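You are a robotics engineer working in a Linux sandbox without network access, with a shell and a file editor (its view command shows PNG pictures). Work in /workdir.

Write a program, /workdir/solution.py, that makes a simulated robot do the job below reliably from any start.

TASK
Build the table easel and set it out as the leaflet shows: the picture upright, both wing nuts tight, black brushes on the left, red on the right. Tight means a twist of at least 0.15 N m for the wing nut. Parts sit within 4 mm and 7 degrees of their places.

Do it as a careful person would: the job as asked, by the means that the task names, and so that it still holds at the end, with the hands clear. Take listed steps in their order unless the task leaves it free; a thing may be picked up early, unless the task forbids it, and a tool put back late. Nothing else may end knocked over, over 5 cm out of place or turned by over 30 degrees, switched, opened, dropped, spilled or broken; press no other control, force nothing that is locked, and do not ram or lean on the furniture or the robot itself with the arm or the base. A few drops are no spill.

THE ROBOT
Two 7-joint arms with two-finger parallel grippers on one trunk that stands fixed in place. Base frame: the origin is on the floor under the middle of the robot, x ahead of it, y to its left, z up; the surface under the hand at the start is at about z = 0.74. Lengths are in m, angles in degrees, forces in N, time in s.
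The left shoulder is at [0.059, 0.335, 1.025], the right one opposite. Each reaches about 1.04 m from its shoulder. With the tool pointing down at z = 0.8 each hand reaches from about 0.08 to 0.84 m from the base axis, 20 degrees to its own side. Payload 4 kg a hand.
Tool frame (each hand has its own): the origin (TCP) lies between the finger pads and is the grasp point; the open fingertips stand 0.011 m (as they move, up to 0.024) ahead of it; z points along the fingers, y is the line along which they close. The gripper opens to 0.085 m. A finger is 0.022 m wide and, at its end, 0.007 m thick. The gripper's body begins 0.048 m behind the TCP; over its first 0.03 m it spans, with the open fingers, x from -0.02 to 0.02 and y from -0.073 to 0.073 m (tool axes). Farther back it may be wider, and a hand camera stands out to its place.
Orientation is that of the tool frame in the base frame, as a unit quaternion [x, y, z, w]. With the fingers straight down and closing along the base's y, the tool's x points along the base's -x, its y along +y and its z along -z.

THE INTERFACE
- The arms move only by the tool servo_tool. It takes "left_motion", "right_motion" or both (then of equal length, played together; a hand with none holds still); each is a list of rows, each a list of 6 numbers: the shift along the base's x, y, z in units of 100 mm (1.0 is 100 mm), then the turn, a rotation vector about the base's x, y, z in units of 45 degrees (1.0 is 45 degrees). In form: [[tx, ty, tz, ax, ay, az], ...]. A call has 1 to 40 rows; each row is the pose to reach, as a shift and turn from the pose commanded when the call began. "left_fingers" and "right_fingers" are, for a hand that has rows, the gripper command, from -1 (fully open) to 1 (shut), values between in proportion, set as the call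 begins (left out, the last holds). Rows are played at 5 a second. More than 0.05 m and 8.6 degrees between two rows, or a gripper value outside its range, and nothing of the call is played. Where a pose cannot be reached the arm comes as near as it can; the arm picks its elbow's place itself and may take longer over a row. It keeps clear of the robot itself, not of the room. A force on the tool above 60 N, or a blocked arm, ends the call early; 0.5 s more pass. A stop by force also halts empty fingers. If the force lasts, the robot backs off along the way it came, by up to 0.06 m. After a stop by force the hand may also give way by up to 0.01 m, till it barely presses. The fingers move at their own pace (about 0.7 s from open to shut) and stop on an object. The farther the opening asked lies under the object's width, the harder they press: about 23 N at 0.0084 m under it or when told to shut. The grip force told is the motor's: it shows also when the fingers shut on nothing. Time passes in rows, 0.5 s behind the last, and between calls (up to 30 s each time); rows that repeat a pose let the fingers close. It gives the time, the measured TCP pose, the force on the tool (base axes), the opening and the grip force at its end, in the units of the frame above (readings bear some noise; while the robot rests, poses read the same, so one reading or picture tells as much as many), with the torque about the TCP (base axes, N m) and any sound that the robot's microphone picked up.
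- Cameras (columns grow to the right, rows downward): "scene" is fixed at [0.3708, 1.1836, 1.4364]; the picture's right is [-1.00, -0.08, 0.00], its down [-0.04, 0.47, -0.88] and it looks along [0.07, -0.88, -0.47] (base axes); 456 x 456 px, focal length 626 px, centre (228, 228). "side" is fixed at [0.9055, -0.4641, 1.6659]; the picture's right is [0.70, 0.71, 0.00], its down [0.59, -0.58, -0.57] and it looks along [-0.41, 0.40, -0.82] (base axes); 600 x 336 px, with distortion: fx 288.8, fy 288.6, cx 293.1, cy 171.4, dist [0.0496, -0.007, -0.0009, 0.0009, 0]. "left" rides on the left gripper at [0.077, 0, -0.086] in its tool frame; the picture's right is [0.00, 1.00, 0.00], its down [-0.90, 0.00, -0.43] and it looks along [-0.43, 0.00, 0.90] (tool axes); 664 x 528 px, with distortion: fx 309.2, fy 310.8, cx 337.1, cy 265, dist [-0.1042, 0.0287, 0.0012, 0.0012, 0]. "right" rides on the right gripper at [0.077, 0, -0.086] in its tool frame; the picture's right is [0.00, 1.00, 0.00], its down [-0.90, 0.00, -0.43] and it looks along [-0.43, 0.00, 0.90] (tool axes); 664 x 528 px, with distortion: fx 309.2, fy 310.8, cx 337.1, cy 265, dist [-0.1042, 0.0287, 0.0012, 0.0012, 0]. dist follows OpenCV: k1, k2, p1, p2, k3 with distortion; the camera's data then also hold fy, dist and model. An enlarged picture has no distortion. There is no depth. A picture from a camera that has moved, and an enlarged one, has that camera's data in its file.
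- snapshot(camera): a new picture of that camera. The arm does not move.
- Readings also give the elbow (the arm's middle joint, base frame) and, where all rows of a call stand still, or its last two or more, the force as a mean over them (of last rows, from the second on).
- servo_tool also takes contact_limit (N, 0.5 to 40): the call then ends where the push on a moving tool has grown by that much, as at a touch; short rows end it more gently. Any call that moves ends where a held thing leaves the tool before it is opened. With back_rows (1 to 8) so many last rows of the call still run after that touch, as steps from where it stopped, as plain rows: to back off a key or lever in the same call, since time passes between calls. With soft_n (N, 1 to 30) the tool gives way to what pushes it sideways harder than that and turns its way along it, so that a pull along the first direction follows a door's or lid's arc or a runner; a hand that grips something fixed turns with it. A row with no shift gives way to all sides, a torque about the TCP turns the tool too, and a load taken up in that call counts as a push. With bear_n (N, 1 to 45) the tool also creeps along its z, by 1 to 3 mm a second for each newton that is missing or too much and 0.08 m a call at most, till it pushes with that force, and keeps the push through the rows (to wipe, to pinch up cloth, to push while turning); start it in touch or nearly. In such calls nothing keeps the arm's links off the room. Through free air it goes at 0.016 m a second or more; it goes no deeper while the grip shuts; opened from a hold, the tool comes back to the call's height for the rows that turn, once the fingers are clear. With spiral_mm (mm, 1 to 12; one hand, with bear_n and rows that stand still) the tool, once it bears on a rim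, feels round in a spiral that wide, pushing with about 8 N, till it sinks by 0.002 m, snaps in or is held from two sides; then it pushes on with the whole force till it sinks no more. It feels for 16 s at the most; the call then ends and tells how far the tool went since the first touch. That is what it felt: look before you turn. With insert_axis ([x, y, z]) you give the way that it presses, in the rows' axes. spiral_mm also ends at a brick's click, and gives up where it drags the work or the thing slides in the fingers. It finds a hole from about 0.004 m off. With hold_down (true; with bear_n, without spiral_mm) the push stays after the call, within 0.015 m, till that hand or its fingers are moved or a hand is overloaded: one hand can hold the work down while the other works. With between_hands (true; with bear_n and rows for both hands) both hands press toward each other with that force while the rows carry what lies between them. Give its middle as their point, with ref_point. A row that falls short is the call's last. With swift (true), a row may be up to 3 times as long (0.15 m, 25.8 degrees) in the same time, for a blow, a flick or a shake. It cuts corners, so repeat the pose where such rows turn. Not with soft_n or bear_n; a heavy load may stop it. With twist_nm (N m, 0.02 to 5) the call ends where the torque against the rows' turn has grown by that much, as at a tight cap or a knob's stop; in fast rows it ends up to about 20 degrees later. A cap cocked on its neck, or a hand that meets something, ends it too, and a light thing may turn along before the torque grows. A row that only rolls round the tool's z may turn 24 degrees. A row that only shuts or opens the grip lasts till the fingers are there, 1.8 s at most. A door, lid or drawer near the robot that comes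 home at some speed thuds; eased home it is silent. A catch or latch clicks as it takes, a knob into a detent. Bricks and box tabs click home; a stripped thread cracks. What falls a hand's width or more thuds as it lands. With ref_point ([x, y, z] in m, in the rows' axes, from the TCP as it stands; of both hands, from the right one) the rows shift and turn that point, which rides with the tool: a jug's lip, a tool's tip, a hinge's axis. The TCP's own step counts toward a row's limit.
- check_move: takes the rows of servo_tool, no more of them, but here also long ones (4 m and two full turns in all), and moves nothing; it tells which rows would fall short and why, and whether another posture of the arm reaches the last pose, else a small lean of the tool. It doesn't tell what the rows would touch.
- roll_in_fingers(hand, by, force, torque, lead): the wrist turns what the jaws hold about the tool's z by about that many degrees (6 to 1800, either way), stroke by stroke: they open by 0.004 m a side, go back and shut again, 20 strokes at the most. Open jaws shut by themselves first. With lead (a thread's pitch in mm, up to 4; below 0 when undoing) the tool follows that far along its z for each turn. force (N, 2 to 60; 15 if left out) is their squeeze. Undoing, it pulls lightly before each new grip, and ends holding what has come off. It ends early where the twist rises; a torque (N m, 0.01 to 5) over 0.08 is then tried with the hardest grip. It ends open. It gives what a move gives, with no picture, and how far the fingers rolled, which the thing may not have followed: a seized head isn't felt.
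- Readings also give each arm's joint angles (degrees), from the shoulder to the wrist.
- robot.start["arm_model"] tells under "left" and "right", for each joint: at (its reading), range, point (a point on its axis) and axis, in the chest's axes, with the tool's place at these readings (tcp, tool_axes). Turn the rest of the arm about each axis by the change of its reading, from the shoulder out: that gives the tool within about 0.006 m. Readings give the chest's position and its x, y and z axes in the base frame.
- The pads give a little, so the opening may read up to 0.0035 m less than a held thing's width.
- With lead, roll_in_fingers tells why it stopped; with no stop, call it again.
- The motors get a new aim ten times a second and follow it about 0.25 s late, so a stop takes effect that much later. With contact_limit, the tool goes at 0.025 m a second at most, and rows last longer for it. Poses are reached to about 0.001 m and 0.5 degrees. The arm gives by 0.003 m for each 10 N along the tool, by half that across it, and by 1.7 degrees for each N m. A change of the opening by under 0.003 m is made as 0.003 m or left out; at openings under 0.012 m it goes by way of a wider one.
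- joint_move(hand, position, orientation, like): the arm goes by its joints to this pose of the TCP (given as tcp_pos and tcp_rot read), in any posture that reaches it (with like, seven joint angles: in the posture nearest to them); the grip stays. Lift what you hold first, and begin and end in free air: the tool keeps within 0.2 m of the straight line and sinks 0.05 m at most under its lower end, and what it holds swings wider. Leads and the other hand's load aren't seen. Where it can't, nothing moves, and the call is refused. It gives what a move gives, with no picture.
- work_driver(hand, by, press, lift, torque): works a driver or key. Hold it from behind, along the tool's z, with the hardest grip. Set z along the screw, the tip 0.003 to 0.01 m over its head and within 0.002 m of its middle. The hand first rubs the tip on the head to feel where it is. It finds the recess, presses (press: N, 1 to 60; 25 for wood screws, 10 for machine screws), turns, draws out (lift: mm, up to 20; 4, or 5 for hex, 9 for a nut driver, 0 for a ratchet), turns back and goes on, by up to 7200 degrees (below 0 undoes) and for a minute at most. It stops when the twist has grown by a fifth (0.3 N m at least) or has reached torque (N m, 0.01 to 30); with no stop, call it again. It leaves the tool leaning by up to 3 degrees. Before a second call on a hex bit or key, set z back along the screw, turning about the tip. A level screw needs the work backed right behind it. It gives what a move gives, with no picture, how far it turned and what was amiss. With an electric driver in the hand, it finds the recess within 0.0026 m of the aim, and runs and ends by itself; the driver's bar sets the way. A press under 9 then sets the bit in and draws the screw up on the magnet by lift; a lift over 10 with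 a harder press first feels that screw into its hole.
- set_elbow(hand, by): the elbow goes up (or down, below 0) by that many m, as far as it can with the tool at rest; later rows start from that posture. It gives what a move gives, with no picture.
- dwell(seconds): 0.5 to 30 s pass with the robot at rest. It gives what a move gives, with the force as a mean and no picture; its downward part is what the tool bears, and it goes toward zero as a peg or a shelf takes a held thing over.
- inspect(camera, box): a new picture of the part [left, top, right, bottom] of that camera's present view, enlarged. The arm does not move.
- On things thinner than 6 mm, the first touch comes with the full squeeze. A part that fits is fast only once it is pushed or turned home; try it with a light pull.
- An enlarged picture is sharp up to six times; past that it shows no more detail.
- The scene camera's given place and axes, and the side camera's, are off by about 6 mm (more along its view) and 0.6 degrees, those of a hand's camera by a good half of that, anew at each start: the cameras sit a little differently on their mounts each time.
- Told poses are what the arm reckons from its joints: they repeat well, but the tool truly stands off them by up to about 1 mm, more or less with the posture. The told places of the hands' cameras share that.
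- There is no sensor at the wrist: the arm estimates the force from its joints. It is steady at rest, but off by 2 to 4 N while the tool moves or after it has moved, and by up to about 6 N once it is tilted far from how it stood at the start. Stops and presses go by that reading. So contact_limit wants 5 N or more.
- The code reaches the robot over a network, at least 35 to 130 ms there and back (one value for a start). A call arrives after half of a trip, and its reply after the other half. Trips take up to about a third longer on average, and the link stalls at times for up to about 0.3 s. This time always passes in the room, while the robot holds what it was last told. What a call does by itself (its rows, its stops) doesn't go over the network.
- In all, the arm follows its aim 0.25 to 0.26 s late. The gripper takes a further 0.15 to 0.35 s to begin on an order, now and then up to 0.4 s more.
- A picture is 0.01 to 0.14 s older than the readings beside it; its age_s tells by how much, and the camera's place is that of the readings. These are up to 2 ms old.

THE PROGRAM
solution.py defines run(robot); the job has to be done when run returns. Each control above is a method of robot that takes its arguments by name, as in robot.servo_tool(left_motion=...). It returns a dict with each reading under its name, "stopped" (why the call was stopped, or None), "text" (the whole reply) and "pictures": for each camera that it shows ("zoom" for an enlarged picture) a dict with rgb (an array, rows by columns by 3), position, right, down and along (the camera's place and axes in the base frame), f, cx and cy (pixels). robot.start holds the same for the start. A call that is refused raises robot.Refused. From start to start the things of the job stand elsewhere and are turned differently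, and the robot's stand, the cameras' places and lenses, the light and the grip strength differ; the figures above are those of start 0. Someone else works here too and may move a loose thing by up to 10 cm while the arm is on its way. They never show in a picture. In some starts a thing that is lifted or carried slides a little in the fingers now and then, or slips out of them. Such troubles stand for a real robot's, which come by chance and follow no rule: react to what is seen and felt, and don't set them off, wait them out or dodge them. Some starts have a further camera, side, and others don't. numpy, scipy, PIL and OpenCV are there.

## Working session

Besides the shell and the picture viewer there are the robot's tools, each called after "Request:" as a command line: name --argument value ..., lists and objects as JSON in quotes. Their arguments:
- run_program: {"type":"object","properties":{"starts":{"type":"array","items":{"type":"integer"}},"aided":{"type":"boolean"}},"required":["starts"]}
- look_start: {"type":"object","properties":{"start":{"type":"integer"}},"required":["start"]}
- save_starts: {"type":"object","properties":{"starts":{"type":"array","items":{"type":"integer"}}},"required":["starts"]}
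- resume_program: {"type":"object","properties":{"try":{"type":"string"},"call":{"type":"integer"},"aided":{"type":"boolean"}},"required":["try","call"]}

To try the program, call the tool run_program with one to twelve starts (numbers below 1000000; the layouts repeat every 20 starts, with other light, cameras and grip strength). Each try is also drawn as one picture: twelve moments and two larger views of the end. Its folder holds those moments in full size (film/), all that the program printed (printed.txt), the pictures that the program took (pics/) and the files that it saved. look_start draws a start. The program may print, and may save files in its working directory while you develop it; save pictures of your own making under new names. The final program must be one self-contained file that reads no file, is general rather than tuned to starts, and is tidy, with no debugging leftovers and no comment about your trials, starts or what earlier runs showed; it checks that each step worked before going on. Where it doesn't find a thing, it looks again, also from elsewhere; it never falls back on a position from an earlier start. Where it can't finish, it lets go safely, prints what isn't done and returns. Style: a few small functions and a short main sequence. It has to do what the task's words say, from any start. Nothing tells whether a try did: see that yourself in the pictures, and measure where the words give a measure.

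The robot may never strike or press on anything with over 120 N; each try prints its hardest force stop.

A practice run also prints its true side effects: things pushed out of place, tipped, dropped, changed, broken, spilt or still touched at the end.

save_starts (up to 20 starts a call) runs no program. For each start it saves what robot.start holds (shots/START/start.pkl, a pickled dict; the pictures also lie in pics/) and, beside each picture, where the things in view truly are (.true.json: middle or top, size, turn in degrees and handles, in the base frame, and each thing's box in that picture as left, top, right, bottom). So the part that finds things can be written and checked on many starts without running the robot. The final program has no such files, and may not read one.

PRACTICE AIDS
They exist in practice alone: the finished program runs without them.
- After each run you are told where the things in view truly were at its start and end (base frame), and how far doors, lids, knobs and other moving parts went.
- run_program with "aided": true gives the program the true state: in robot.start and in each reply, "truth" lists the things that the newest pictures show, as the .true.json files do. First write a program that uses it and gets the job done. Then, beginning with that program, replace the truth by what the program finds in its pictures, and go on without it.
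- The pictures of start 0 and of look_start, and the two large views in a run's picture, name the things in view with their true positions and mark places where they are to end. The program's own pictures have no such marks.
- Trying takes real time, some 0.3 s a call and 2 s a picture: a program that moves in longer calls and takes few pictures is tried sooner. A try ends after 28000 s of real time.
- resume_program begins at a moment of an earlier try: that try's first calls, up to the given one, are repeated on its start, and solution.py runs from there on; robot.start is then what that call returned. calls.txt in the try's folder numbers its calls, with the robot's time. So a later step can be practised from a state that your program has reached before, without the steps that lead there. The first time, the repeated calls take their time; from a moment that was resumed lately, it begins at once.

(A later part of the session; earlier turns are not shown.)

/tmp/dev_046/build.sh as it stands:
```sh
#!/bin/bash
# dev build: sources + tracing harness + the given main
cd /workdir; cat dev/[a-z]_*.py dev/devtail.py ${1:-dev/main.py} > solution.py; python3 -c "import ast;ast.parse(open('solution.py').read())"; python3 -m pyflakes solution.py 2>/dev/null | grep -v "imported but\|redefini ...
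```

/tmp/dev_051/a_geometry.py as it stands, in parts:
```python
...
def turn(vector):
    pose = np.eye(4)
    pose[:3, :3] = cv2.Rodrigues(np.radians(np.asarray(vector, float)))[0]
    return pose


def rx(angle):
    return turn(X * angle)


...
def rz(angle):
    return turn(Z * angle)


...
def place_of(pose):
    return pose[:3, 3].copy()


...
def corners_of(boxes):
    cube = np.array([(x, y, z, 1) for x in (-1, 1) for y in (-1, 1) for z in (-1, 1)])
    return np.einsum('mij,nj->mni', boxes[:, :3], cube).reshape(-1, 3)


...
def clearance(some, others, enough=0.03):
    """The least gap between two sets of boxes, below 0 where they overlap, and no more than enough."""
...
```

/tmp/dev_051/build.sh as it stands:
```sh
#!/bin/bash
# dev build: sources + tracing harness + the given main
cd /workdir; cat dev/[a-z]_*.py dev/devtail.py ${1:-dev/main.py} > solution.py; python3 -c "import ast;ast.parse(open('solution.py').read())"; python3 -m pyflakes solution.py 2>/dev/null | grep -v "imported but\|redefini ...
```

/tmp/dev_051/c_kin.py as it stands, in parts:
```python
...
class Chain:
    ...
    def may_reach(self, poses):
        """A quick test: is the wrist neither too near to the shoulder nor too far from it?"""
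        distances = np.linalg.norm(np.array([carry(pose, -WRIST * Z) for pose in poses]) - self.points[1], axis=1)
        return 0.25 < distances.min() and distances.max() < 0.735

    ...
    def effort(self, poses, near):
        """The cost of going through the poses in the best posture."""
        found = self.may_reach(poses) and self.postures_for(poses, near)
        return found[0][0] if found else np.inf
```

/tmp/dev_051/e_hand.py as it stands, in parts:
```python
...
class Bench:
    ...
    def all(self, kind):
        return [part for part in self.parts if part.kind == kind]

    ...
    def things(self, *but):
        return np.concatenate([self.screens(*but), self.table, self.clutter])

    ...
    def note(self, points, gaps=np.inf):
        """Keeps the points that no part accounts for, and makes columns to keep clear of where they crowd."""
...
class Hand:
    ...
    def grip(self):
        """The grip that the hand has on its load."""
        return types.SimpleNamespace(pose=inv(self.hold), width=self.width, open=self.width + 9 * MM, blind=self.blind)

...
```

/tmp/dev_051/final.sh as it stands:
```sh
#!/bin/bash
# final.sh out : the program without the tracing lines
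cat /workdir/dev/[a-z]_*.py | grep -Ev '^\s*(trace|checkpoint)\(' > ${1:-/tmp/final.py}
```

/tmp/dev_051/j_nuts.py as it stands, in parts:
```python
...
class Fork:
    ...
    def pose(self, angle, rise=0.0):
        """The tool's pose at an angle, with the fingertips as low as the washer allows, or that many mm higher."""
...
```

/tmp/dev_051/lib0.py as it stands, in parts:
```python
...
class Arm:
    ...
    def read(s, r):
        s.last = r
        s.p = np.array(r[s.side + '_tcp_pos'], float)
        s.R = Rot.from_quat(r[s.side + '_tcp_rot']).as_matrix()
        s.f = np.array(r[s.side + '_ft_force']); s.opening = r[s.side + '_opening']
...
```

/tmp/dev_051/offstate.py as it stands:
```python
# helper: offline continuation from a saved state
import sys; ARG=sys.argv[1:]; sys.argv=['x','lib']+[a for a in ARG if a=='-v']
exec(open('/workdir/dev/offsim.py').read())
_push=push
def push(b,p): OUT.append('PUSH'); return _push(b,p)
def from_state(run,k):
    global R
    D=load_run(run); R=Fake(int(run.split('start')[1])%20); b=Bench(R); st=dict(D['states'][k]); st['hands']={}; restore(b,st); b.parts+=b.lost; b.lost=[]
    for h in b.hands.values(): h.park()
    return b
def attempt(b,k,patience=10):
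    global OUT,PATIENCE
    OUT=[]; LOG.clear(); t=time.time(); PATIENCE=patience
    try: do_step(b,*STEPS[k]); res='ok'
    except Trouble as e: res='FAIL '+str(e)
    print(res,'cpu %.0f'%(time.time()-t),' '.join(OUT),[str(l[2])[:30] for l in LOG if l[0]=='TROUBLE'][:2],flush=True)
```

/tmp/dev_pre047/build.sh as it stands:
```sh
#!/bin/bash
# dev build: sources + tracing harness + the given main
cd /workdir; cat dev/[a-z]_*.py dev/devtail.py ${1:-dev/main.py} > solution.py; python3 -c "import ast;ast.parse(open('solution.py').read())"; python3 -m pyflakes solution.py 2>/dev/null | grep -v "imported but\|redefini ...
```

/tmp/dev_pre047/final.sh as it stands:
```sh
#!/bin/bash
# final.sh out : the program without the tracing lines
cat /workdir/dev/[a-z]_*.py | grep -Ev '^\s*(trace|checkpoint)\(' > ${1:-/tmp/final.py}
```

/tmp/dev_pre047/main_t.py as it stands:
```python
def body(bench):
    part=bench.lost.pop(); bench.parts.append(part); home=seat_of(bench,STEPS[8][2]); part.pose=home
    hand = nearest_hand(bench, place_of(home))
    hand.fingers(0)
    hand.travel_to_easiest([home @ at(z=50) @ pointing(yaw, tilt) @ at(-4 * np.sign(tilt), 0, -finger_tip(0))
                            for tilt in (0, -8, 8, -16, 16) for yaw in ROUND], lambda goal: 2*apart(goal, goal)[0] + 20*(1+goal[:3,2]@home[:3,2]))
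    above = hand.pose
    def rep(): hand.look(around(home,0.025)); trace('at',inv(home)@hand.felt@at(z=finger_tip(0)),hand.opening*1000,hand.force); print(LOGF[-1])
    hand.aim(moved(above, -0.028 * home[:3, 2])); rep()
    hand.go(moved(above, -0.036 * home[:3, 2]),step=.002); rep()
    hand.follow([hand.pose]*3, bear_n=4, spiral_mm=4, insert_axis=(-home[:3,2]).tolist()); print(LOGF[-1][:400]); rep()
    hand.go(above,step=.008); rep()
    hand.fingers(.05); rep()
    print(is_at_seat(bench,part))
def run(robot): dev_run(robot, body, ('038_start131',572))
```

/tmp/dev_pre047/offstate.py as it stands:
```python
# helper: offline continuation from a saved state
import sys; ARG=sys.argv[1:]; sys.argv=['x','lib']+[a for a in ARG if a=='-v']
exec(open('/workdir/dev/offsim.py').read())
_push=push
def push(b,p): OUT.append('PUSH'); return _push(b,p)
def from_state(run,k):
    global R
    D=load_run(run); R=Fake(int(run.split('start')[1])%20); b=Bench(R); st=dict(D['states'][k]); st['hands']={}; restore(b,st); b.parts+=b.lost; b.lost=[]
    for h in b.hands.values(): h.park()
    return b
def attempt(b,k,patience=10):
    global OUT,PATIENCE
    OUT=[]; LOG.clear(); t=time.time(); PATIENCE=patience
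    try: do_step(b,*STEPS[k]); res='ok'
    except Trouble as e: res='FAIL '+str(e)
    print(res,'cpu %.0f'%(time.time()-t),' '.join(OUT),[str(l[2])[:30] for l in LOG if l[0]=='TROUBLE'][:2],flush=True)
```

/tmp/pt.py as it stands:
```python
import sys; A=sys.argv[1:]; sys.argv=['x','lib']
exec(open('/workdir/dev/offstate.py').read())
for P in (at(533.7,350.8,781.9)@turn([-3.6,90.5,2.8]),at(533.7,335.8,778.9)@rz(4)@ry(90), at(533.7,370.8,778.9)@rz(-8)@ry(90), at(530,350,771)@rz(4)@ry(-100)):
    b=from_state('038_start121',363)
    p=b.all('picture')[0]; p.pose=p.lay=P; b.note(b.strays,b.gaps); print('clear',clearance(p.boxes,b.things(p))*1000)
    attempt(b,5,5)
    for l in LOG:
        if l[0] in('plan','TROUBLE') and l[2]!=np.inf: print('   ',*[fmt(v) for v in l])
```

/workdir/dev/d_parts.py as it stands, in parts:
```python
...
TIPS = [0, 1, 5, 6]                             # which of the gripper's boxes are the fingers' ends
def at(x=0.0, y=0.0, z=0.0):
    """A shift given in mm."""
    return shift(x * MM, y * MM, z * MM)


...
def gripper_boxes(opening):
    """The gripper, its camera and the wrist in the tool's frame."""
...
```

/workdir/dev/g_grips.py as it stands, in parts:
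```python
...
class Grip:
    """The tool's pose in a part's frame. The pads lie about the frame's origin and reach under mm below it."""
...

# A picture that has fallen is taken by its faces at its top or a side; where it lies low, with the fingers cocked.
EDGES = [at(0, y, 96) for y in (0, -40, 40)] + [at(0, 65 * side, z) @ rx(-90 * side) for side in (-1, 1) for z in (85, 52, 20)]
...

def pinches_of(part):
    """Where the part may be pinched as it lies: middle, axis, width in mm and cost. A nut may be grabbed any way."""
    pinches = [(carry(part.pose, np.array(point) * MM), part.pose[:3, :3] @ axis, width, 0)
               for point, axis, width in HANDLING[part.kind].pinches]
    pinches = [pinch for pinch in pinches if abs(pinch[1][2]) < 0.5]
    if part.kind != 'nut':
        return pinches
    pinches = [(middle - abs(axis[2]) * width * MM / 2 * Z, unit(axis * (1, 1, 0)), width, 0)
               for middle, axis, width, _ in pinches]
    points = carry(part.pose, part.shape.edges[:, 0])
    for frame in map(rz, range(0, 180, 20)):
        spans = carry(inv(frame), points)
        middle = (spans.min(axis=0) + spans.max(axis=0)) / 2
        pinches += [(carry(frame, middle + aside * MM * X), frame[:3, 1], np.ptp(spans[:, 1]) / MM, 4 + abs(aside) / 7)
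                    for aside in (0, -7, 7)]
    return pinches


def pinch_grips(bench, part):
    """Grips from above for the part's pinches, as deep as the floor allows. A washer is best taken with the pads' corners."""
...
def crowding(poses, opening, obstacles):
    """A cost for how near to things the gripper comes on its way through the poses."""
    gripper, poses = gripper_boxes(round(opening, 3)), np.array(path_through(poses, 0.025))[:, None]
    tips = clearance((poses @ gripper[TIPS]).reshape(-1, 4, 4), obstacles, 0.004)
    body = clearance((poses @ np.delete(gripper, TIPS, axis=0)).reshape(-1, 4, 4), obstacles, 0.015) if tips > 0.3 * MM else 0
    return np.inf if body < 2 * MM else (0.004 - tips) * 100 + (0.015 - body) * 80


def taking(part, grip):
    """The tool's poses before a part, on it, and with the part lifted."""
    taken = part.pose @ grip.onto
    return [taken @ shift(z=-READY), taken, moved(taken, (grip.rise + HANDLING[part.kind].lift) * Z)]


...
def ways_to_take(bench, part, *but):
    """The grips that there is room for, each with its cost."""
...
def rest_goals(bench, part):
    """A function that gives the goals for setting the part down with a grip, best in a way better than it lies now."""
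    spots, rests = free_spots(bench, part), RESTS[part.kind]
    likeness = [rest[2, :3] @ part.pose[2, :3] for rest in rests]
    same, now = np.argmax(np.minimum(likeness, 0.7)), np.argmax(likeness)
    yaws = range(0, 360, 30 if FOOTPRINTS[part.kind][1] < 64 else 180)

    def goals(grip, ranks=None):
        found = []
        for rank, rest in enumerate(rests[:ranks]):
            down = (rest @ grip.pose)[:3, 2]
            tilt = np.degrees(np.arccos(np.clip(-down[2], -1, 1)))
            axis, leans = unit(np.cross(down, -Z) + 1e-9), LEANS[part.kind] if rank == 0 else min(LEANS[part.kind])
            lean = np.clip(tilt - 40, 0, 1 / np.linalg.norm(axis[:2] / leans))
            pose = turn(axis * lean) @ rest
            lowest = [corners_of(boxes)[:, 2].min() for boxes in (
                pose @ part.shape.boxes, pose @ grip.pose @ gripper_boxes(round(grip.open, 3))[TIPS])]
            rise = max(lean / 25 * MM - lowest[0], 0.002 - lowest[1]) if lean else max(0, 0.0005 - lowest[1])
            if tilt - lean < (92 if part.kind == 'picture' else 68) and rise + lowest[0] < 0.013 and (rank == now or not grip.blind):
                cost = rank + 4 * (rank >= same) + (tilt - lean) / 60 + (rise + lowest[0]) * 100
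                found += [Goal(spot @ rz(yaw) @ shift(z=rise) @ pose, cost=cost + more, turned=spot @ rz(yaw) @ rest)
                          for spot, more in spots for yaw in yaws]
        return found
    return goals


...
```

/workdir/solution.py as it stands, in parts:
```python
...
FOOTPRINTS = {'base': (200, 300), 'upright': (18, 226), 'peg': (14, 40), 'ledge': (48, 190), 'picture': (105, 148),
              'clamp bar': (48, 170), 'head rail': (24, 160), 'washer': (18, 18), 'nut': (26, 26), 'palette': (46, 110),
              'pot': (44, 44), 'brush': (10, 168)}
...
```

```bash
cd /workdir; sed -n 300,351p dev/g_grips.py; grep -n "^def push(" -A24 dev/i_handling.py; grep -n "def may_reach" -A14 dev/c_kin.py; grep -n "wood tray" -B1 -A8 dev/d_parts.py | head -70; cat > /tmp/pt3.py <<'EOF'
import sys; A=sys.argv[1:]; sys.argv=['x','lib']
exec(open('/workdir/dev/offstate.py').read())
b=from_state('054_start143',458)
p=b.all('picture')[0]; p.failed=[]
for P in (at(502.8,270.2,780.2)@turn([-1.0,90.1,0.9]),at(488.2,341.3,779.7)@turn([-5.4,90.0,5.1]),at(502.8,350.2,780.2)@turn([-1.0,90.1,0.9])):
  p.pose=p.lay=P; b.note(b.strays,b.gaps); things=b.things(p); h=b.hands['left']; print('---')
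  for g in pinch_grips(b,p):
    T=taking(p,g); z=T[1][:3,2]
    if z[0]>-.5 and h.chain.may_reach(T):
        gr=gripper_boxes(round(g.open,3))
        own=clearance(g.pose @ gripper_boxes(round(g.width, 3))[10:], p.shape.boxes)
        tips=clearance(T[1]@gr[TIPS],things,.01); body=clearance(T[1]@np.delete(gr,TIPS,axis=0),things,.02)
        if tips>-.002 and body>-.003: print(np.round(place_of(T[1])*1000),np.round(z,2),round(g.rise*1000),'own %.1f tips %.1f body %.1f'%(own*1000,tips*1000,body*1000),crowding(T[1:],g.width,things),crowding(T[:2],g.open,things),round(float(h.chain.effort(T,h.joints)),1))
EOF
python3 /tmp/pt3.py 2>&1 | cut -c1-160 | awk '/---/{n=0} n++<14'
```

```text
        gripper, touch = gripper_boxes(opening), frame @ pointing(yaw, tilt)
        touch = moved(touch, (frame[2, 3] + 2 * MM - corners_of(touch @ gripper[TIPS])[:, 2].min()) * Z)
        while clearance(touch @ gripper, part.boxes) <= 0:
            touch = moved(touch, -2 * MM * frame[:3, 0])
        start = moved(touch, -7 * MM * frame[:3, 0])
        yield (spread - opening) * 40, opening, [start @ shift(z=-READY), start, *(change @ touch for change in changes)]


def dragging(part, changes):
    """Like pushing, with the lowest edge of the shut fingertips bearing down on the part. The opening is given as None."""
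    leans = [(40, 0), (-40, 0), *itertools.product((0, 20, -20), (0, 15, -15))]
    for yaw, (tilt, roll) in itertools.product(range(0, 360, 45), leans) if apart(changes[0], changes[-1])[1] < 1 else ():
        edge = at(11 * np.sign(tilt), 7 * np.sign(roll), finger_tip(0))
        touch = shift(*part.middle) @ pointing(yaw, tilt) @ rx(roll) @ inv(edge)
        while clearance(touch @ gripper_boxes(0), part.boxes) <= 0:
            touch = moved(touch, MM * Z)
        start = moved(touch, 4 * MM * Z)
        yield 1 + (abs(tilt) + abs(roll)) / 40, None, [start @ shift(z=-READY), start, *(change @ touch for change in changes)]


def awkwardness(bench, part, pose):
    """A cost for how hard the part would be to take at that pose."""
    there = Part(part.kind, pose)
    ways = [(cost, hand, taking(there, grip)) for cost, grip in ways_to_take(bench, there, part) for hand in bench.hands.values()]
    ways = sorted([way for way in ways if way[1].chain.may_reach(way[2])], key=lambda way: way[0])[:10]
    costs = sorted([cost + hand.chain.effort(poses, hand.joints) for cost, hand, poses in ways] + [10] * 4)
    return np.mean(costs[:4]) + 10 * apart(pose, bench.base.pose)[0]


def plan_push(bench, part, anyhow):
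    """How to slide a part to where it is easier to take: cost, hand, opening, the tool's poses and the part's new pose."""
    things, now, best = bench.things(part), awkwardness(bench, part, part.pose) + 3 * anyhow, (np.inf, None, None, None, None)
    floor, lengthwise = bench.floor(part.middle[None], part)[0], part.pose[:3, :3] @ RESTS[part.kind][0][1, :3]
    foot = shift(*part.middle[:2], floor) @ rz(np.degrees(np.arctan2(lengthwise[1], lengthwise[0])))
    for yaw in range(0, 360, 90 if FOOTPRINTS[part.kind][1] > 100 else 45):
        frame = foot @ rz(yaw)
        for steps, bend in itertools.product((3, 5, 8, 12, 16), (0, -3, 3) if FOOTPRINTS[part.kind][1] > 100 else (0,)):
            changes = [frame @ np.linalg.matrix_power(at(10) @ rz(bend), step) @ inv(frame) for step in range(steps + 1)]
            after = changes[-1] @ part.pose
            free = all(clearance(shift(z=3 * MM) @ change @ part.boxes, things) > 0 for change in changes[1:])
            free = free and bench.floor(carry(changes[-1], [part.middle]), part)[0] > floor - 0.008
            then = awkwardness(bench, part, after) + steps / 20 if free else np.inf
            ways = [*pushing(part, frame, changes), *dragging(part, changes)] if then < min(now, best[0]) else []
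            for cost, opening, poses in sorted(ways, key=lambda way: way[0]):
                cost += then + (crowding(poses, opening or 0, things) if then + cost < best[0] else np.inf)
                for hand in bench.hands.values() if cost < best[0] else ():
                    way = cost + hand.chain.effort(poses, hand.joints), hand, opening, poses, after
                    best = min(best, way, key=lambda option: option[0])
    trace('plan', 'push', best[0], *((best[1].side, best[2], best[3][1], best[4]) if best[1] else ()))
    return best


72:def push(bench, part):
73-    """Slides a part that cannot be taken where it lies: from behind it, or with the fingertips on top of it."""
74-    _, hand, opening, poses, after = plan_push(bench, part, bool(part.failed))
75-    part.failed.append(np.eye(4))
76-    if not hand:
77-        raise Lost(part)
78-    hand.other.park()
79-    hand.fingers(opening or 0)
80-    hand.travel(poses[0], poses[1:])
81-    if hand.creep(poses[1], poses[1][:3, 2], 0.005, 8) < 4 * MM:
82-        if opening is None:
83-            bearing = {'bear_n': 7, 'insert_axis': [0, 0, -1]}
84-            hand.follow([poses[2]] * 10, **bearing)
85-            hand.go(moved(hand.pose, place_of(poses[-1]) - place_of(poses[2])), step=0.004, **bearing)
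86-            trace('dragged', place_of(hand.felt) * 1000, place_of(poses[-1]) * 1000, hand.force)
87-        else:
88-            hand.go(*poses[2:], step=0.005, contact_limit=12)
89-        part.pose = part.lay = moved(after, (place_of(hand.felt) - place_of(poses[-1])) * (1, 1, 0))
90-        hand.go(moved(hand.felt, place_of(poses[1]) - place_of(poses[2])))
91-    hand.back_off(0.04)
92-    raise Lost(part)
93-
94-
95-def draw_near(bench):
96-    """Slides the base a little toward the robot."""
92:    def may_reach(self, poses):
93-        """A quick test: is the wrist neither too near to the shoulder nor too far from it?"""
94-        distances = np.linalg.norm(np.array([carry(pose, -WRIST * Z) for pose in poses]) - self.points[1], axis=1)
95-        return 0.25 < distances.min() and distances.max() < 0.735
96-
97-    def postures_for(self, poses, near):
98-        """Unlike postures at the first pose from which the tool can go through the others, each with its cost."""
99-        first = wrap(self.solve(poses[0], np.vstack([near, self.seeds]), rounds=22)[0])
100-        costs = self.track(first, path_through(poses, 0.1, 20))[1] + np.abs(first - near) @ (3, 3, 2, 2, 1, 1, 1) / 500
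101-        found = []
102-        while np.isfinite(costs.min()) and len(found) < 3:
103-            found.append((costs.min(), first[costs.argmin()]))
104-            costs[np.abs(first - found[-1][1]).max(axis=1) < 50] = np.inf
105-        return found
106-
127-SHAPES = {
128:    'base': base_shape(), 'wood tray': wood_tray_shape(), 'small tray': small_tray_shape(),
129-    'upright': upright_shape(), 'peg': peg_shape(), 'ledge': slider_shape(190, 16, (16, 23)),
130-    'picture': Shape(6).block((-6, -74, 0), (6, 74, 105), foot=True), 'clamp bar': slider_shape(170, 14.2, (-7, 0)),
131-    'head rail': rail_shape(), 'washer': Shape().ring(0, 0, 2, 9, count=32).ring(0, 0, 2, 3.4).solid((-6, -6, 0), (6, 6, 2)),
132-    'nut': nut_shape(), 'palette': Shape(5).block((-23, -55, 0), (23, 55, 16), foot=True), 'pot': pot_shape(),
133-    'brush': brush_shape(),
134-}
135-
136-# Where the parts are packed, in their tray's frame.
137-PACKED = {
138:    'wood tray': [('upright', at(108, -60, 6)), ('upright', at(108, 60, 6)), ('ledge', at(0, 0, 6)),
139-                  ('picture', at(55, 0, 6)), ('clamp bar', at(-65, 0, 14.4)), ('head rail', at(-128, 0, 13))],
140-    'small tray': [('peg', at(-62, 75, 21)), ('peg', at(-62, 25, 21)), ('washer', at(-61, -25, 15)),
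141-                   ('washer', at(-61, -75, 15)), ('palette', at(0, 0, 6))]
142-                  + [('brush', at(117, y, 6)) for y in (75, 25, -25, -75)],
143-}
144-
145-# The ways in which a loose part may lie, the handiest first: its middle over the origin and its length along y.
146-RESTS = {
---
[586. 349. 789.] [ 0.02 -0.79 -0.61] 86 own 30.0 tips 1.5 body 5.5 1.141860941934707 inf 2.0
[586. 349. 789.] [ 0.02 -0.79 -0.61] 86 own 30.0 tips 1.5 body 5.5 1.142175089483053 inf 1.7
---
[555. 431. 787.] [ 0.51 -0.76 -0.4 ] 61 own 30.0 tips 10.0 body 6.6 0.6061677029325979 0.6701423834567732 1.9
[556. 429. 790.] [ 0.5  -0.66 -0.56] 86 own 30.0 tips 10.0 body 7.7 0.5847794022452507 0.5847794022452507 1.6
[554. 429. 786.] [ 0.78 -0.55 -0.31] 61 own 26.8 tips 10.0 body -1.5 inf inf 2.1
[554. 427. 789.] [ 0.77 -0.47 -0.44] 86 own 26.8 tips 10.0 body 11.1 0.0 0.31517405979103463 1.8
[556. 429. 790.] [ 0.5  -0.66 -0.56] 86 own 30.0 tips 10.0 body 3.9 0.8899909394284466 0.8899909394284466 1.2
[554. 429. 786.] [ 0.78 -0.55 -0.31] 61 own 26.8 tips 10.0 body -1.5 inf inf 1.8
[554. 427. 789.] [ 0.77 -0.47 -0.44] 86 own 26.8 tips 10.0 body 11.1 0.0 0.31517405979103463 1.4
[523. 427. 787.] [ 0.51 -0.76 -0.4 ] 61 own 30.0 tips 10.0 body 6.7 0.5239905716000415 0.6645088596230098 1.8
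[523. 425. 790.] [ 0.5  -0.66 -0.56] 86 own 30.0 tips 10.0 body 16.6 0.0 0.0 1.5
[521. 425. 786.] [ 0.78 -0.55 -0.31] 61 own 26.8 tips 10.0 body -1.4 inf inf 2.1
[522. 423. 789.] [ 0.77 -0.47 -0.44] 86 own 26.8 tips 10.0 body 11.1 0.0 0.30954053595727116 2.0
[523. 427. 787.] [ 0.51 -0.76 -0.4 ] 61 own 30.0 tips 10.0 body 3.2 0.9415396482662214 0.9415396482662214 1.5
[523. 425. 790.] [ 0.5  -0.66 -0.56] 86 own 30.0 tips 10.0 body 13.3 0.13481156062925437 0.13481156062925437 1.2
---
[577. 431. 787.] [ 0.72 -0.62 -0.31] 61 own 26.8 tips 10.0 body -0.7 inf inf 2.1
[577. 429. 790.] [ 0.72 -0.54 -0.44] 86 own 26.8 tips 10.0 body 9.4 0.29798072980857016 0.45003978318800875 1.7
[577. 429. 790.] [ 0.72 -0.54 -0.44] 86 own 26.8 tips 10.0 body 7.7 0.5831268472122852 0.5831268472122852 1.4
[545. 432. 788.] [ 0.44 -0.81 -0.4 ] 61 own 30.0 tips 10.0 body 7.5 0.4579054552291295 0.597301469692384 2.0
[545. 430. 791.] [ 0.44 -0.71 -0.56] 86 own 30.0 tips 10.0 body 9.6 0.4301911302894368 0.4301911302894368 1.5
[544. 430. 787.] [ 0.72 -0.62 -0.31] 61 own 26.8 tips 10.0 body -0.6 inf inf 2.1
[544. 429. 790.] [ 0.72 -0.54 -0.44] 86 own 26.8 tips 10.0 body 11.9 0.0 0.2504750337896511 1.7
[545. 430. 791.] [ 0.44 -0.71 -0.56] 86 own 30.0 tips 10.0 body 5.2 0.7847065008250853 0.7847065008250853 1.2
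[544. 430. 787.] [ 0.72 -0.62 -0.31] 61 own 26.8 tips 10.0 body -0.6 inf inf 1.7
[544. 429. 790.] [ 0.72 -0.54 -0.44] 86 own 26.8 tips 10.0 body 11.9 0.0 0.2504750337896522 1.4
[513. 431. 788.] [ 0.44 -0.81 -0.4 ] 61 own 30.0 tips 10.0 body 7.6 0.45324451809755417 0.5926405325608086 1.9
[513. 429. 791.] [ 0.44 -0.71 -0.56] 86 own 30.0 tips 10.0 body 17.4 0.0 0.0 1.5
[512. 430. 787.] [ 0.72 -0.62 -0.31] 61 own 30.0 tips 10.0 body -0.6 inf inf 2.1
```

```bash
cd /workdir; python3 - <<'EOF'
p='/workdir/dev/g_grips.py'; s=open(p).read()
old=s[s.index("# A picture that has fallen is taken"):s.index("def pinches_of(part)")]
new='''# A picture that has fallen is taken by its faces at its top or a side, so that it can be stood up without the tool pointing up;
# where it lies low, with the fingers cocked.
EDGES = [(at(0, y, 96), (0, -25, 25, -45, 45)) for y in (0, -40, 40)]
EDGES += [(at(0, 65 * side, z) @ rx(-90 * side), (0, -12, 12, -25, 25, -45, 45)) for side in (-1, 1) for z in (92, 75, 52, 30, 14)]
EDGE_GRIPS = [Grip(edge @ rz(yaw), tilt, 12, 9, 2.5 + (tilt / 45) ** 2 + abs(cock) / 15, 12 + abs(cock) / 3, cock=cock)
              for edge, tilts in EDGES for yaw in (-90, 90) for tilt in tilts for cock in (0, -14, 14, -26, 26, -38, 38)]
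EDGE_GRIPS = [grip for grip in EDGE_GRIPS if grip.pose[2, 2] < 0.03]


'''
s=s.replace(old,new); open(p,'w').write(s)
EOF
cat > /tmp/pt4.py <<'EOF'
import sys; A=sys.argv[1:]; sys.argv=['x','lib']
exec(open('/workdir/dev/offstate.py').read())
b=from_state('054_start143',458)
p=b.all('picture')[0]; p.failed=[]
P=(at(502.8,270.2,780.2)@turn([-1.0,90.1,0.9]),at(488.2,341.3,779.7)@turn([-5.4,90.0,5.1]),at(502.8,350.2,780.2)@turn([-1.0,90.1,0.9]),at(488.2,321.3,772.3)@turn([-20.2,79.6,17.2]))[int(A[0])]
p.pose=p.lay=P; b.note(b.strays,b.gaps); print(len(EDGE_GRIPS),len(ways_to_take(b,p)))
attempt(b,5,6)
for l in LOG:
    if l[0] in('plan','TROUBLE') and l[2]!=np.inf: print('   ',*[fmt(v) for v in l])
EOF
for i in 0 1 2 3; do (timeout 280 python3 /tmp/pt4.py $i > /tmp/pt4_$i.txt 2>&1 &) ; done; timeout 280 python3 /tmp/pt.py 2>&1 | cut -c1-150 | grep -v "^  "; sleep 5; for i in 0 1 2 3; do cut -c1-170 /tmp/pt4_$i.txt | head -9; done
```

```text
clear 2.0217709024334014
ok cpu 9 pic l11.7 pic l1.4 []
clear 0.36339857449458823
ok cpu 10 pic l17.0 pic l1.3 []
clear 0.36170619272866966
ok cpu 9 pic l12.8 pic l1.2 []
clear -7.19179862596752
FAIL the picture is not where it was cpu 12 PUSH PUSH PUSH ['the picture is not where it wa', 'the picture is not where it wa']
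Traceback (most recent call last):
  File "/tmp/pt4.py", line 5, in <module>
    P=(at(502.8,270.2,780.2)@turn([-1.0,90.1,0.9]),at(488.2,341.3,779.7)@turn([-5.4,90.0,5.1]),at(502.8,350.2,780.2)@turn([-1.0,90.1,0.9]),at(488.2,321.3,772.3)@turn([-20
                                                                                                                                                                          
ValueError: invalid literal for int() with base 10: 'lib'
Traceback (most recent call last):
  File "/tmp/pt4.py", line 5, in <module>
    P=(at(502.8,270.2,780.2)@turn([-1.0,90.1,0.9]),at(488.2,341.3,779.7)@turn([-5.4,90.0,5.1]),at(502.8,350.2,780.2)@turn([-1.0,90.1,0.9]),at(488.2,321.3,772.3)@turn([-20
                                                                                                                                                                          
ValueError: invalid literal for int() with base 10: 'lib'
Traceback (most recent call last):
  File "/tmp/pt4.py", line 5, in <module>
    P=(at(502.8,270.2,780.2)@turn([-1.0,90.1,0.9]),at(488.2,341.3,779.7)@turn([-5.4,90.0,5.1]),at(502.8,350.2,780.2)@turn([-1.0,90.1,0.9]),at(488.2,321.3,772.3)@turn([-20
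                                                                                                                                                                          
ValueError: invalid literal for int() with base 10: 'lib'
Traceback (most recent call last):
  File "/tmp/pt4.py", line 5, in <module>
    P=(at(502.8,270.2,780.2)@turn([-1.0,90.1,0.9]),at(488.2,341.3,779.7)@turn([-5.4,90.0,5.1]),at(502.8,350.2,780.2)@turn([-1.0,90.1,0.9]),at(488.2,321.3,772.3)@turn([-20
                                                                                                                                                                          
ValueError: invalid literal for int() with base 10: 'lib'
```

```bash
cd /workdir; sed -i 's/^import sys; A=sys.argv\[1:\]/import sys; WHICH=int(sys.argv[1])/; s/\[int(A\[0\])\]/[WHICH]/' /tmp/pt4.py; for i in 0 1 2 3; do timeout 400 python3 /tmp/pt4.py $i > /tmp/pt4_$i.txt 2>&1 & done; wait; for i in 0 1 2 3; do cut -c1-170 /tmp/pt4_$i.txt | head -9; done
```

```text
770 49
ok cpu 65 PUSH pic l11.1 pic l1.1 ['the picture is not where it wa']
    plan push 11.3 left 0.043 <557.2 182.3 799.0|114.7 -112.3 25.4> <501.4 291.9 780.2|-8.1 89.8 8.0>
    TROUBLE picture the picture is not where it was
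    plan picture 11.1 1 left <-0.0 82.0 33.6|78.0 -78.0 63.2> <461.8 274.3 746.0|0.0 0.0 0.0>
    plan picture 1.11 3 left <0.0 4.4 111.3|119.3 -119.3 15.7> <-0.1 0.0 0.9|0.0 -9.0 0.0>
770 38
FAIL the picture is not where it was cpu 99 PUSH PUSH PUSH ['the picture is not where it wa', 'the picture is not where it wa']
    plan push 10.9 left 0.043 <529.5 439.8 796.4|-134.5 119.6 0.0> <494.8 303.7 779.7|-12.5 89.5 12.2>
    TROUBLE picture the picture is not where it was
    plan push 10.3 left 0.064 <477.0 298.7 792.0|-24.6 178.3 0.0> <526.1 305.6 779.7|-19.5 88.6 19.2>
    TROUBLE picture the picture is not where it was
    plan push 10 left 0.064 <636.5 356.3 795.0|-33.2 151.8 7.4> <503.5 284.4 779.7|-26.6 87.2 26.2>
    TROUBLE picture the picture is not where it was
770 42
FAIL the picture is not where it was cpu 95 PUSH PUSH PUSH ['the picture is not where it wa', 'the picture is not where it wa']
    plan push 11.3 left 0.043 <553.3 444.3 796.4|-128.6 125.9 0.0> <505.8 312.1 780.2|-8.1 89.8 8.0>
    TROUBLE picture the picture is not where it was
    plan push 10.4 left 0.043 <573.3 233.8 799.0|124.1 -103.7 27.5> <501.1 333.3 780.2|-15.1 89.2 15.0>
    TROUBLE picture the picture is not where it was
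    plan push 9.8 left 0.043 <520.0 438.5 796.4|-146.7 104.3 0.0> <515.7 298.1 780.2|-22.2 88.1 22.1>
    TROUBLE picture the picture is not where it was
770 84
ok cpu 34 pic l9.8 pic l0.9 []
    plan picture 9.75 9 left <0.0 82.7 59.8|87.3 87.3 -55.6> <461.8 274.3 746.0|0.0 0.0 0.0>
    plan picture 0.948 4 left <-0.0 4.4 111.3|119.3 119.3 -15.7> <-0.1 0.0 0.9|0.0 -9.0 0.0>
```

```bash
cd /workdir; python3 - <<'EOF'
p='/workdir/dev/g_grips.py'; s=open(p).read()
s=s.replace("EDGE_GRIPS = [grip for grip in EDGE_GRIPS if grip.pose[2, 2] < 0.03]",
"EDGE_GRIPS = [grip for grip in EDGE_GRIPS\n              if grip.pose[2, 2] < 0.03 and corners_of(grip.pose @ gripper_boxes(0.024))[:, 2].min() > 0.008]")
open(p,'w').write(s)
EOF
grep -n "^def gripper_boxes" dev/*.py; for i in 0 1 2 3; do timeout 400 python3 /tmp/pt4.py $i > /tmp/pt4_$i.txt 2>&1 & done; timeout 280 python3 /tmp/pt.py 2>&1 | cut -c1-150 | grep -v "^  "; wait; for i in 0 1 2 3; do cut -c1-170 /tmp/pt4_$i.txt | grep -v TROUBLE| head -9; done
```

```text
dev/d_parts.py:186:def gripper_boxes(opening):
clear 2.0217709024334014
ok cpu 40 pic l11.7 pic l1.4 []
clear 0.36339857449458823
ok cpu 23 pic l17.0 pic l1.3 []
clear 0.36170619272866966
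ok cpu 10 pic l12.8 pic l1.2 []
clear -7.19179862596752
FAIL the picture is not where it was cpu 9 PUSH PUSH PUSH ['the picture is not where it wa', 'the picture is not where it wa']
490 49
ok cpu 63 PUSH pic l8.3 ['the picture is not where it wa']
    plan push 12.2 left 0.064 <626.3 272.8 792.0|-1.9 180.0 0.0> <378.7 169.1 780.2|-38.5 84.0 38.4>
    plan picture 8.27 7 left <0.0 0.0 111.3|-127.3 127.3 0.0> <-0.0 0.0 0.5|0.0 -5.0 0.0>
490 32
ok cpu 78 PUSH pic l8.6 pic l1.1 ['the picture is not where it wa']
    plan push 11.2 left 0.064 <610.9 355.7 792.0|-10.5 179.7 0.0> <442.9 317.1 779.7|-17.2 88.9 16.9>
    plan picture 8.58 26 left <0.0 82.0 95.6|78.0 78.0 -63.2> <446.8 274.3 746.0|0.0 0.0 0.0>
    plan picture 1.07 4 left <-0.0 4.4 111.3|119.3 119.3 -15.7> <-0.1 0.0 0.9|0.0 -9.0 0.0>
490 42
ok cpu 76 PUSH pic l8.0 pic l1.0 ['the picture is not where it wa']
    plan push 12.3 left 0.064 <626.3 352.8 792.0|-1.9 180.0 0.0> <342.8 346.8 780.2|-1.0 90.1 0.9>
    plan picture 8.01 26 left <-0.0 82.7 37.8|87.3 -87.3 55.6> <461.8 274.3 746.0|0.0 0.0 0.0>
    plan picture 0.97 3 left <0.0 4.4 111.3|119.3 -119.3 15.7> <-0.1 0.0 0.9|0.0 -9.0 0.0>
490 69
ok cpu 43 pic l17.4 pic l2.4 []
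    plan picture 17.4 9 left <0.0 -80.3 92.0|-69.3 -69.3 -69.3> <461.8 274.3 746.0|0.0 0.0 180.0>
    plan picture 2.41 5 left <0.0 -10.0 109.3|127.3 127.3 -0.0> <-0.1 0.0 0.9|0.0 -9.0 0.0>
```

```bash
cd /workdir; bash dev/build.sh dev/main_t.py; md5sum solution.py
```

```text
345414abca26b2aef9020634e9bdeac1  solution.py
```

Request:
resume_program --try "043_start143" --call 366

```text
start 143: the program ran to its end; ended at 1318 s after 293 calls; force stops 0; side effects: none; picture: runs/055_start143/film.png
truly, at the start (base frame, m): easel base middle [0.477, -0.024, 0.77], turned -89.0 degrees; easel upright middle [0.556, 0.352, 0.859], turned -88.0 degrees; ledge peg middle [0.373, -0.301, 0.761], turned -85.0 degrees; steel washer middle [0.378, -0.401, 0.756], turned -85.0 degrees; blue water pot middle [0.646, -0.299, 0.761], turned 161.0 degrees; easel upright middle [0.56, 0.232, 0.859], turned -88.0 degrees; ledge peg middle [0.378, -0.351, 0.761], turned -85.0 degrees; steel washer middle [0.383, -0.451, 0.756], turned -85.0 degrees; blue water pot middle [0.279, -0.163, 0.761], turned -103.0 degrees; easel ledge middle [0.45, 0.289, 0.757], turned -88.0 degrees; painted landscape block middle [0.505, 0.291, 0.798], turned -88.0 degrees; easel clamp bar middle [0.385, 0.287, 0.758], turned -88.0 degrees; easel head rail middle [0.322, 0.285, 0.758], turned -88.0 degrees; four well china palette middle [0.437, -0.371, 0.754], turned -85.0 degrees; black mop paintbrush middle [0.547, -0.286, 0.83], turned -85.0 degrees; black mop paintbrush middle [0.556, -0.385, 0.83], turned -85.0 degrees
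truly, at the end (base frame, m): easel base middle [0.479, -0.022, 0.77], turned -90.0 degrees; easel upright middle [0.554, 0.038, 0.875], turned -90.0 degrees; steel washer middle [0.378, -0.401, 0.756], turned -85.0 degrees; blue water pot middle [0.646, -0.299, 0.761], turned 161.0 degrees; easel upright middle [0.554, -0.082, 0.875], turned -90.0 degrees; steel washer middle [0.383, -0.451, 0.756], turned -85.0 degrees; blue water pot middle [0.279, -0.163, 0.761], turned -103.0 degrees; easel ledge middle [0.538, -0.022, 0.834], turned -90.0 degrees; painted landscape block middle [0.63, 0.19, 0.752], turned -106.0 degrees; easel clamp bar middle [0.385, 0.287, 0.758], turned -88.0 degrees; easel head rail middle [0.322, 0.285, 0.758], turned -88.0 degrees; four well china palette middle [0.437, -0.371, 0.754], turned -85.0 degrees; black mop paintbrush middle [0.547, -0.286, 0.83], turned -85.0 degrees; black mop paintbrush middle [0.556, -0.385, 0.83], turned -85.0 degrees; red sable paintbrush middle [0.551, -0.335, 0.826], turned -85.0 degrees; red sable paintbrush middle [0.56, -0.435, 0.826], turned -85.0 degrees
e <0.0 -0.0 0.2|-0.0 -0.3 -0.1> 1
[414 742s] DROPPED [-10. -30.  10.]
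[414 742s] TROUBLE picture the picture is not where it was
[453 823s] plan picture inf 0
[453 823s] plan picture inf 0
[453 823s] plan picture inf 0
[453 823s] plan picture inf 0
[453 823s] plan picture inf 0
[453 823s] plan picture inf 0
[453 823s] plan push 14.3 left None <610.3 272.3 807.0|166.3 68.9 -0.0> <563.5 221.0 786.7|-1.6 113.3 1.1>
[458 852s] dragged [614.3  222.48 799.72] [611.69 222.36 803.  ] [2.8 0.5 7.4]
[460 855s] TROUBLE picture the picture is not where it was
[463 860s] plan picture inf 0
[463 860s] plan picture inf 0
[463 860s] plan picture inf 0
[463 860s] plan picture inf 0
[463 860s] plan picture inf 0
[463 860s] plan picture inf 0
[463 860s] plan push 14.1 left None <609.7 222.4 807.3|166.3 68.9 -0.0> <591.6 221.9 787.3|-1.6 113.6 1.0>
[468 881s] dragged [640.37 222.93 788.34] [639.71 223.24 803.3 ] [-1.7 -1.4  6.4]
[470 884s] TROUBLE picture the picture is not where it was
[507 955s] plan picture inf 0
[507 955s] plan picture inf 0
[507 955s] plan picture inf 0
[507 955s] plan picture inf 0
[507 955s] plan picture inf 0
[507 955s] plan picture inf 0
[507 955s] plan push 15.9 left 0 <608.2 319.7 766.1|125.5 129.1 -0.0> <562.4 199.0 787.6|7.3 113.3 -4.9>
[513 981s] TROUBLE picture the picture is not where it was
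[561 1083s] plan picture inf 0
[561 1083s] plan picture inf 0
[561 1083s] plan picture inf 0
[561 1083s] plan picture inf 0
[561 1083s] plan picture inf 0
[561 1083s] plan picture inf 0
[561 1083s] plan push 13.6 left None <621.4 196.4 804.7|-68.9 166.3 0.0> <572.9 165.5 783.2|-1.1 110.7 0.7>
[566 1114s] dragged [624.06 167.19 794.84] [621.96 166.45 800.71] [1.  0.9 6.7]
[568 1117s] TROUBLE picture the picture is not where it was
[609 1197s] plan picture inf 0
[609 1197s] plan picture inf 0
[609 1197s] plan picture inf 0
[609 1197s] plan picture inf 0
[609 1197s] plan picture inf 0
[609 1197s] plan picture inf 0
[609 1197s] plan push inf
[609 1197s] TROUBLE picture the picture is not where it was
[612 1215s] plan picture inf 0
[612 1215s] plan picture inf 0
[612 1215s] plan picture inf 0
[612 1215s] plan picture inf 0
[612 1215s] plan picture inf 0
[612 1215s] plan picture inf 0
[612 1215s] plan push 14.1 left None <624.3 180.6 801.9|166.3 68.9 -0.0> <584.5 222.8 780.0|14.7 108.4 -10.5>
[617 1234s] dragged [633.14 210.6  783.26] [632.3  209.56 797.91] [ 1.  -0.1  5. ]
[619 1237s] TROUBLE picture the picture is not where it was
[659 1318s] real 678 cpu 235
```

```bash
cd /workdir; cp /tmp/solution_051.py solution.py; d=$(ls -d runs/055*); grep -v "plan picture inf" $d/printed.txt | cut -c1-150
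```

```text
Stopped: the picture is not where it was
[366 642s] plan picture 0.555 3 left <0.0 -10.0 109.3|127.3 127.3 -0.0> <-0.1 0.0 0.9|0.0 -9.0 0.0>
[372 654s] gripped 12 12 [0.1 0.3 1.8]
[374 656s] held picture <0.6 -0.1 0.0|-0.0 -0.4 0.0> 0.981
[378 663s] DROPPED [ 14. -10.   5.]
[378 663s] TROUBLE picture the picture is not where it was
[402 706s] plan picture 0.523 2 left <0.0 10.0 109.3|-127.3 127.3 0.0> <-0.1 0.0 0.9|0.0 -9.0 0.0>
[408 733s] gripped 12 12 [ 1.3 -0.5  1.5]
[410 735s] held picture <0.0 -0.0 0.2|-0.0 -0.3 -0.1> 1
[414 742s] DROPPED [-10. -30.  10.]
[414 742s] TROUBLE picture the picture is not where it was
[453 823s] plan push 14.3 left None <610.3 272.3 807.0|166.3 68.9 -0.0> <563.5 221.0 786.7|-1.6 113.3 1.1>
[458 852s] dragged [614.3  222.48 799.72] [611.69 222.36 803.  ] [2.8 0.5 7.4]
[460 855s] TROUBLE picture the picture is not where it was
[463 860s] plan push 14.1 left None <609.7 222.4 807.3|166.3 68.9 -0.0> <591.6 221.9 787.3|-1.6 113.6 1.0>
[468 881s] dragged [640.37 222.93 788.34] [639.71 223.24 803.3 ] [-1.7 -1.4  6.4]
[470 884s] TROUBLE picture the picture is not where it was
[507 955s] plan push 15.9 left 0 <608.2 319.7 766.1|125.5 129.1 -0.0> <562.4 199.0 787.6|7.3 113.3 -4.9>
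[513 981s] TROUBLE picture the picture is not where it was
[561 1083s] plan push 13.6 left None <621.4 196.4 804.7|-68.9 166.3 0.0> <572.9 165.5 783.2|-1.1 110.7 0.7>
[566 1114s] dragged [624.06 167.19 794.84] [621.96 166.45 800.71] [1.  0.9 6.7]
[568 1117s] TROUBLE picture the picture is not where it was
[609 1197s] plan push inf
[609 1197s] TROUBLE picture the picture is not where it was
[612 1215s] plan push 14.1 left None <624.3 180.6 801.9|166.3 68.9 -0.0> <584.5 222.8 780.0|14.7 108.4 -10.5>
[617 1234s] dragged [633.14 210.6  783.26] [632.3  209.56 797.91] [ 1.  -0.1  5. ]
[619 1237s] TROUBLE picture the picture is not where it was
[659 1318s] real 678 cpu 235
```

```bash
cd /workdir; bash dev/final.sh /workdir/solution.py; python3 dev/lint.py solution.py; wc -l solution.py; md5sum solution.py; cp solution.py /tmp/solution_056.py; rm -rf /tmp/dev_056; mkdir /tmp/dev_056; cp dev/[a-z]_*.py /tmp/dev_056/; grep -n "trace\|checkpoint\|pickle\|open(" solution.py | head; python3 -c "
import time,importlib.util
t=time.time(); s=importlib.util.spec_from_file_location('s','/workdir/solution.py'); m=importlib.util.module_from_spec(s); s.loader.exec_module(m); print('import ok',round(time.time()-t,1),len(m.EDGE_GRIPS))"; diff /tmp/solution_051.py solution.py | grep -c '^[<>]'; python3 dev/offsim.py 7 | cut -c1-150
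```

```text
unused top ['run']
unused methods []
unused attrs set()
unused in plan_rest {'hand'}
unused in plan_release {'grip'}
longest [(24, 'rest_goals'), (26, 'plan'), (26, 'refine'), (27, 'see_easel'), (28, 'put_in'), (34, 'grasp')] wide [1793]
2830 solution.py
1189f7a4df31ac36ab17aea2a6669b75  solution.py
1394:    return max(twins, key=lambda twin: np.mean([greening(view, twin) for view in views]) + 0.01 * np.trace(twin))
import ok 0.3 490
122
7 cpu 54 sim 1120 swing 141 calls 741 pull [0. 0.] upr l2.1 upr l1.6 peg r4.6 hold left3.1-6 peg r4.9 hold left1.7+6 led l4.6 pic l0.6 cla l1.2 hea l1
```

```bash
cd /workdir; sed -n 1793p solution.py; python3 - <<'EOF'
p='/workdir/dev/g_grips.py'; s=open(p).read()
old="            if tilt - lean < (92 if part.kind == 'picture' else 68) and rise + lowest[0] < 0.013 and (rank == now or not grip.blind):\n"
assert old in s
s=s.replace(old,"            if tilt - lean < steepest and rise + lowest[0] < 0.013 and (rank == now or not grip.blind):\n")
old="    yaws = range(0, 360, 30 if FOOTPRINTS[part.kind][1] < 64 else 180)\n"
assert old in s
s=s.replace(old,"    yaws, steepest = range(0, 360, 30 if FOOTPRINTS[part.kind][1] < 64 else 180), 92 if part.kind == 'picture' else 68\n")
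open(p,'w').write(s)
EOF
bash dev/final.sh /workdir/solution.py; python3 dev/lint.py solution.py | tail -1; md5sum solution.py; cp solution.py /tmp/solution_056.py; cp dev/[a-z]_*.py /tmp/dev_056/; python3 /tmp/pt4.py 3 | head -2 | cut -c1-100; diff /tmp/solution_051.py solution.py | grep '^>' | grep '#\|"""' | cut -c1-150
```

```text
            if tilt - lean < (92 if part.kind == 'picture' else 68) and rise + lowest[0] < 0.013 and (rank == now or not grip.blind):
longest [(24, 'rest_goals'), (26, 'plan'), (26, 'refine'), (27, 'see_easel'), (28, 'put_in'), (34, 'grasp')] wide []
021b6fbd0c2df32fd3c69eeed7c5b3ab  solution.py
490 69
ok cpu 10 pic l17.4 pic l2.4 []
> # And the ways in which it may lean on something.
> DOUBT = {**CHANCE, 'picture': 0.1}                      # in a wide search, the slats' edges may pass for the picture's too
>     """The lead, bedded in each of the distinct ways in which a long thing may lie about there."""
>     """How well a picture at the pose suits the view: its face is greener at the foot than at the top, its back is plain."""
>     """Of the four poses that give the picture the same outline, the one that its paint shows, or else the least turned."""
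>     """The frames about the lead on which the part may rest, the changes to try from them, their blur, and how it may rock."""
>     """The pose in which the part, lying in any way about the lead, suits the views best, and their support."""
>     first = views if kind == 'picture' else views[:1]       # one view may show a picture edge on
>         self.onto = frame @ rx(cock) @ inv(frame) @ self.pose       # the pose as they shut, cocked by that many degrees
>         self.rise = 0.14 * np.sin(np.radians(abs(cock)))            # how far they rise till the part lies square in them
> # A picture that has fallen is taken by its faces at its top or a side, so that it can be stood up without the tool pointing up;
> # where it lies low, with the fingers cocked.
```

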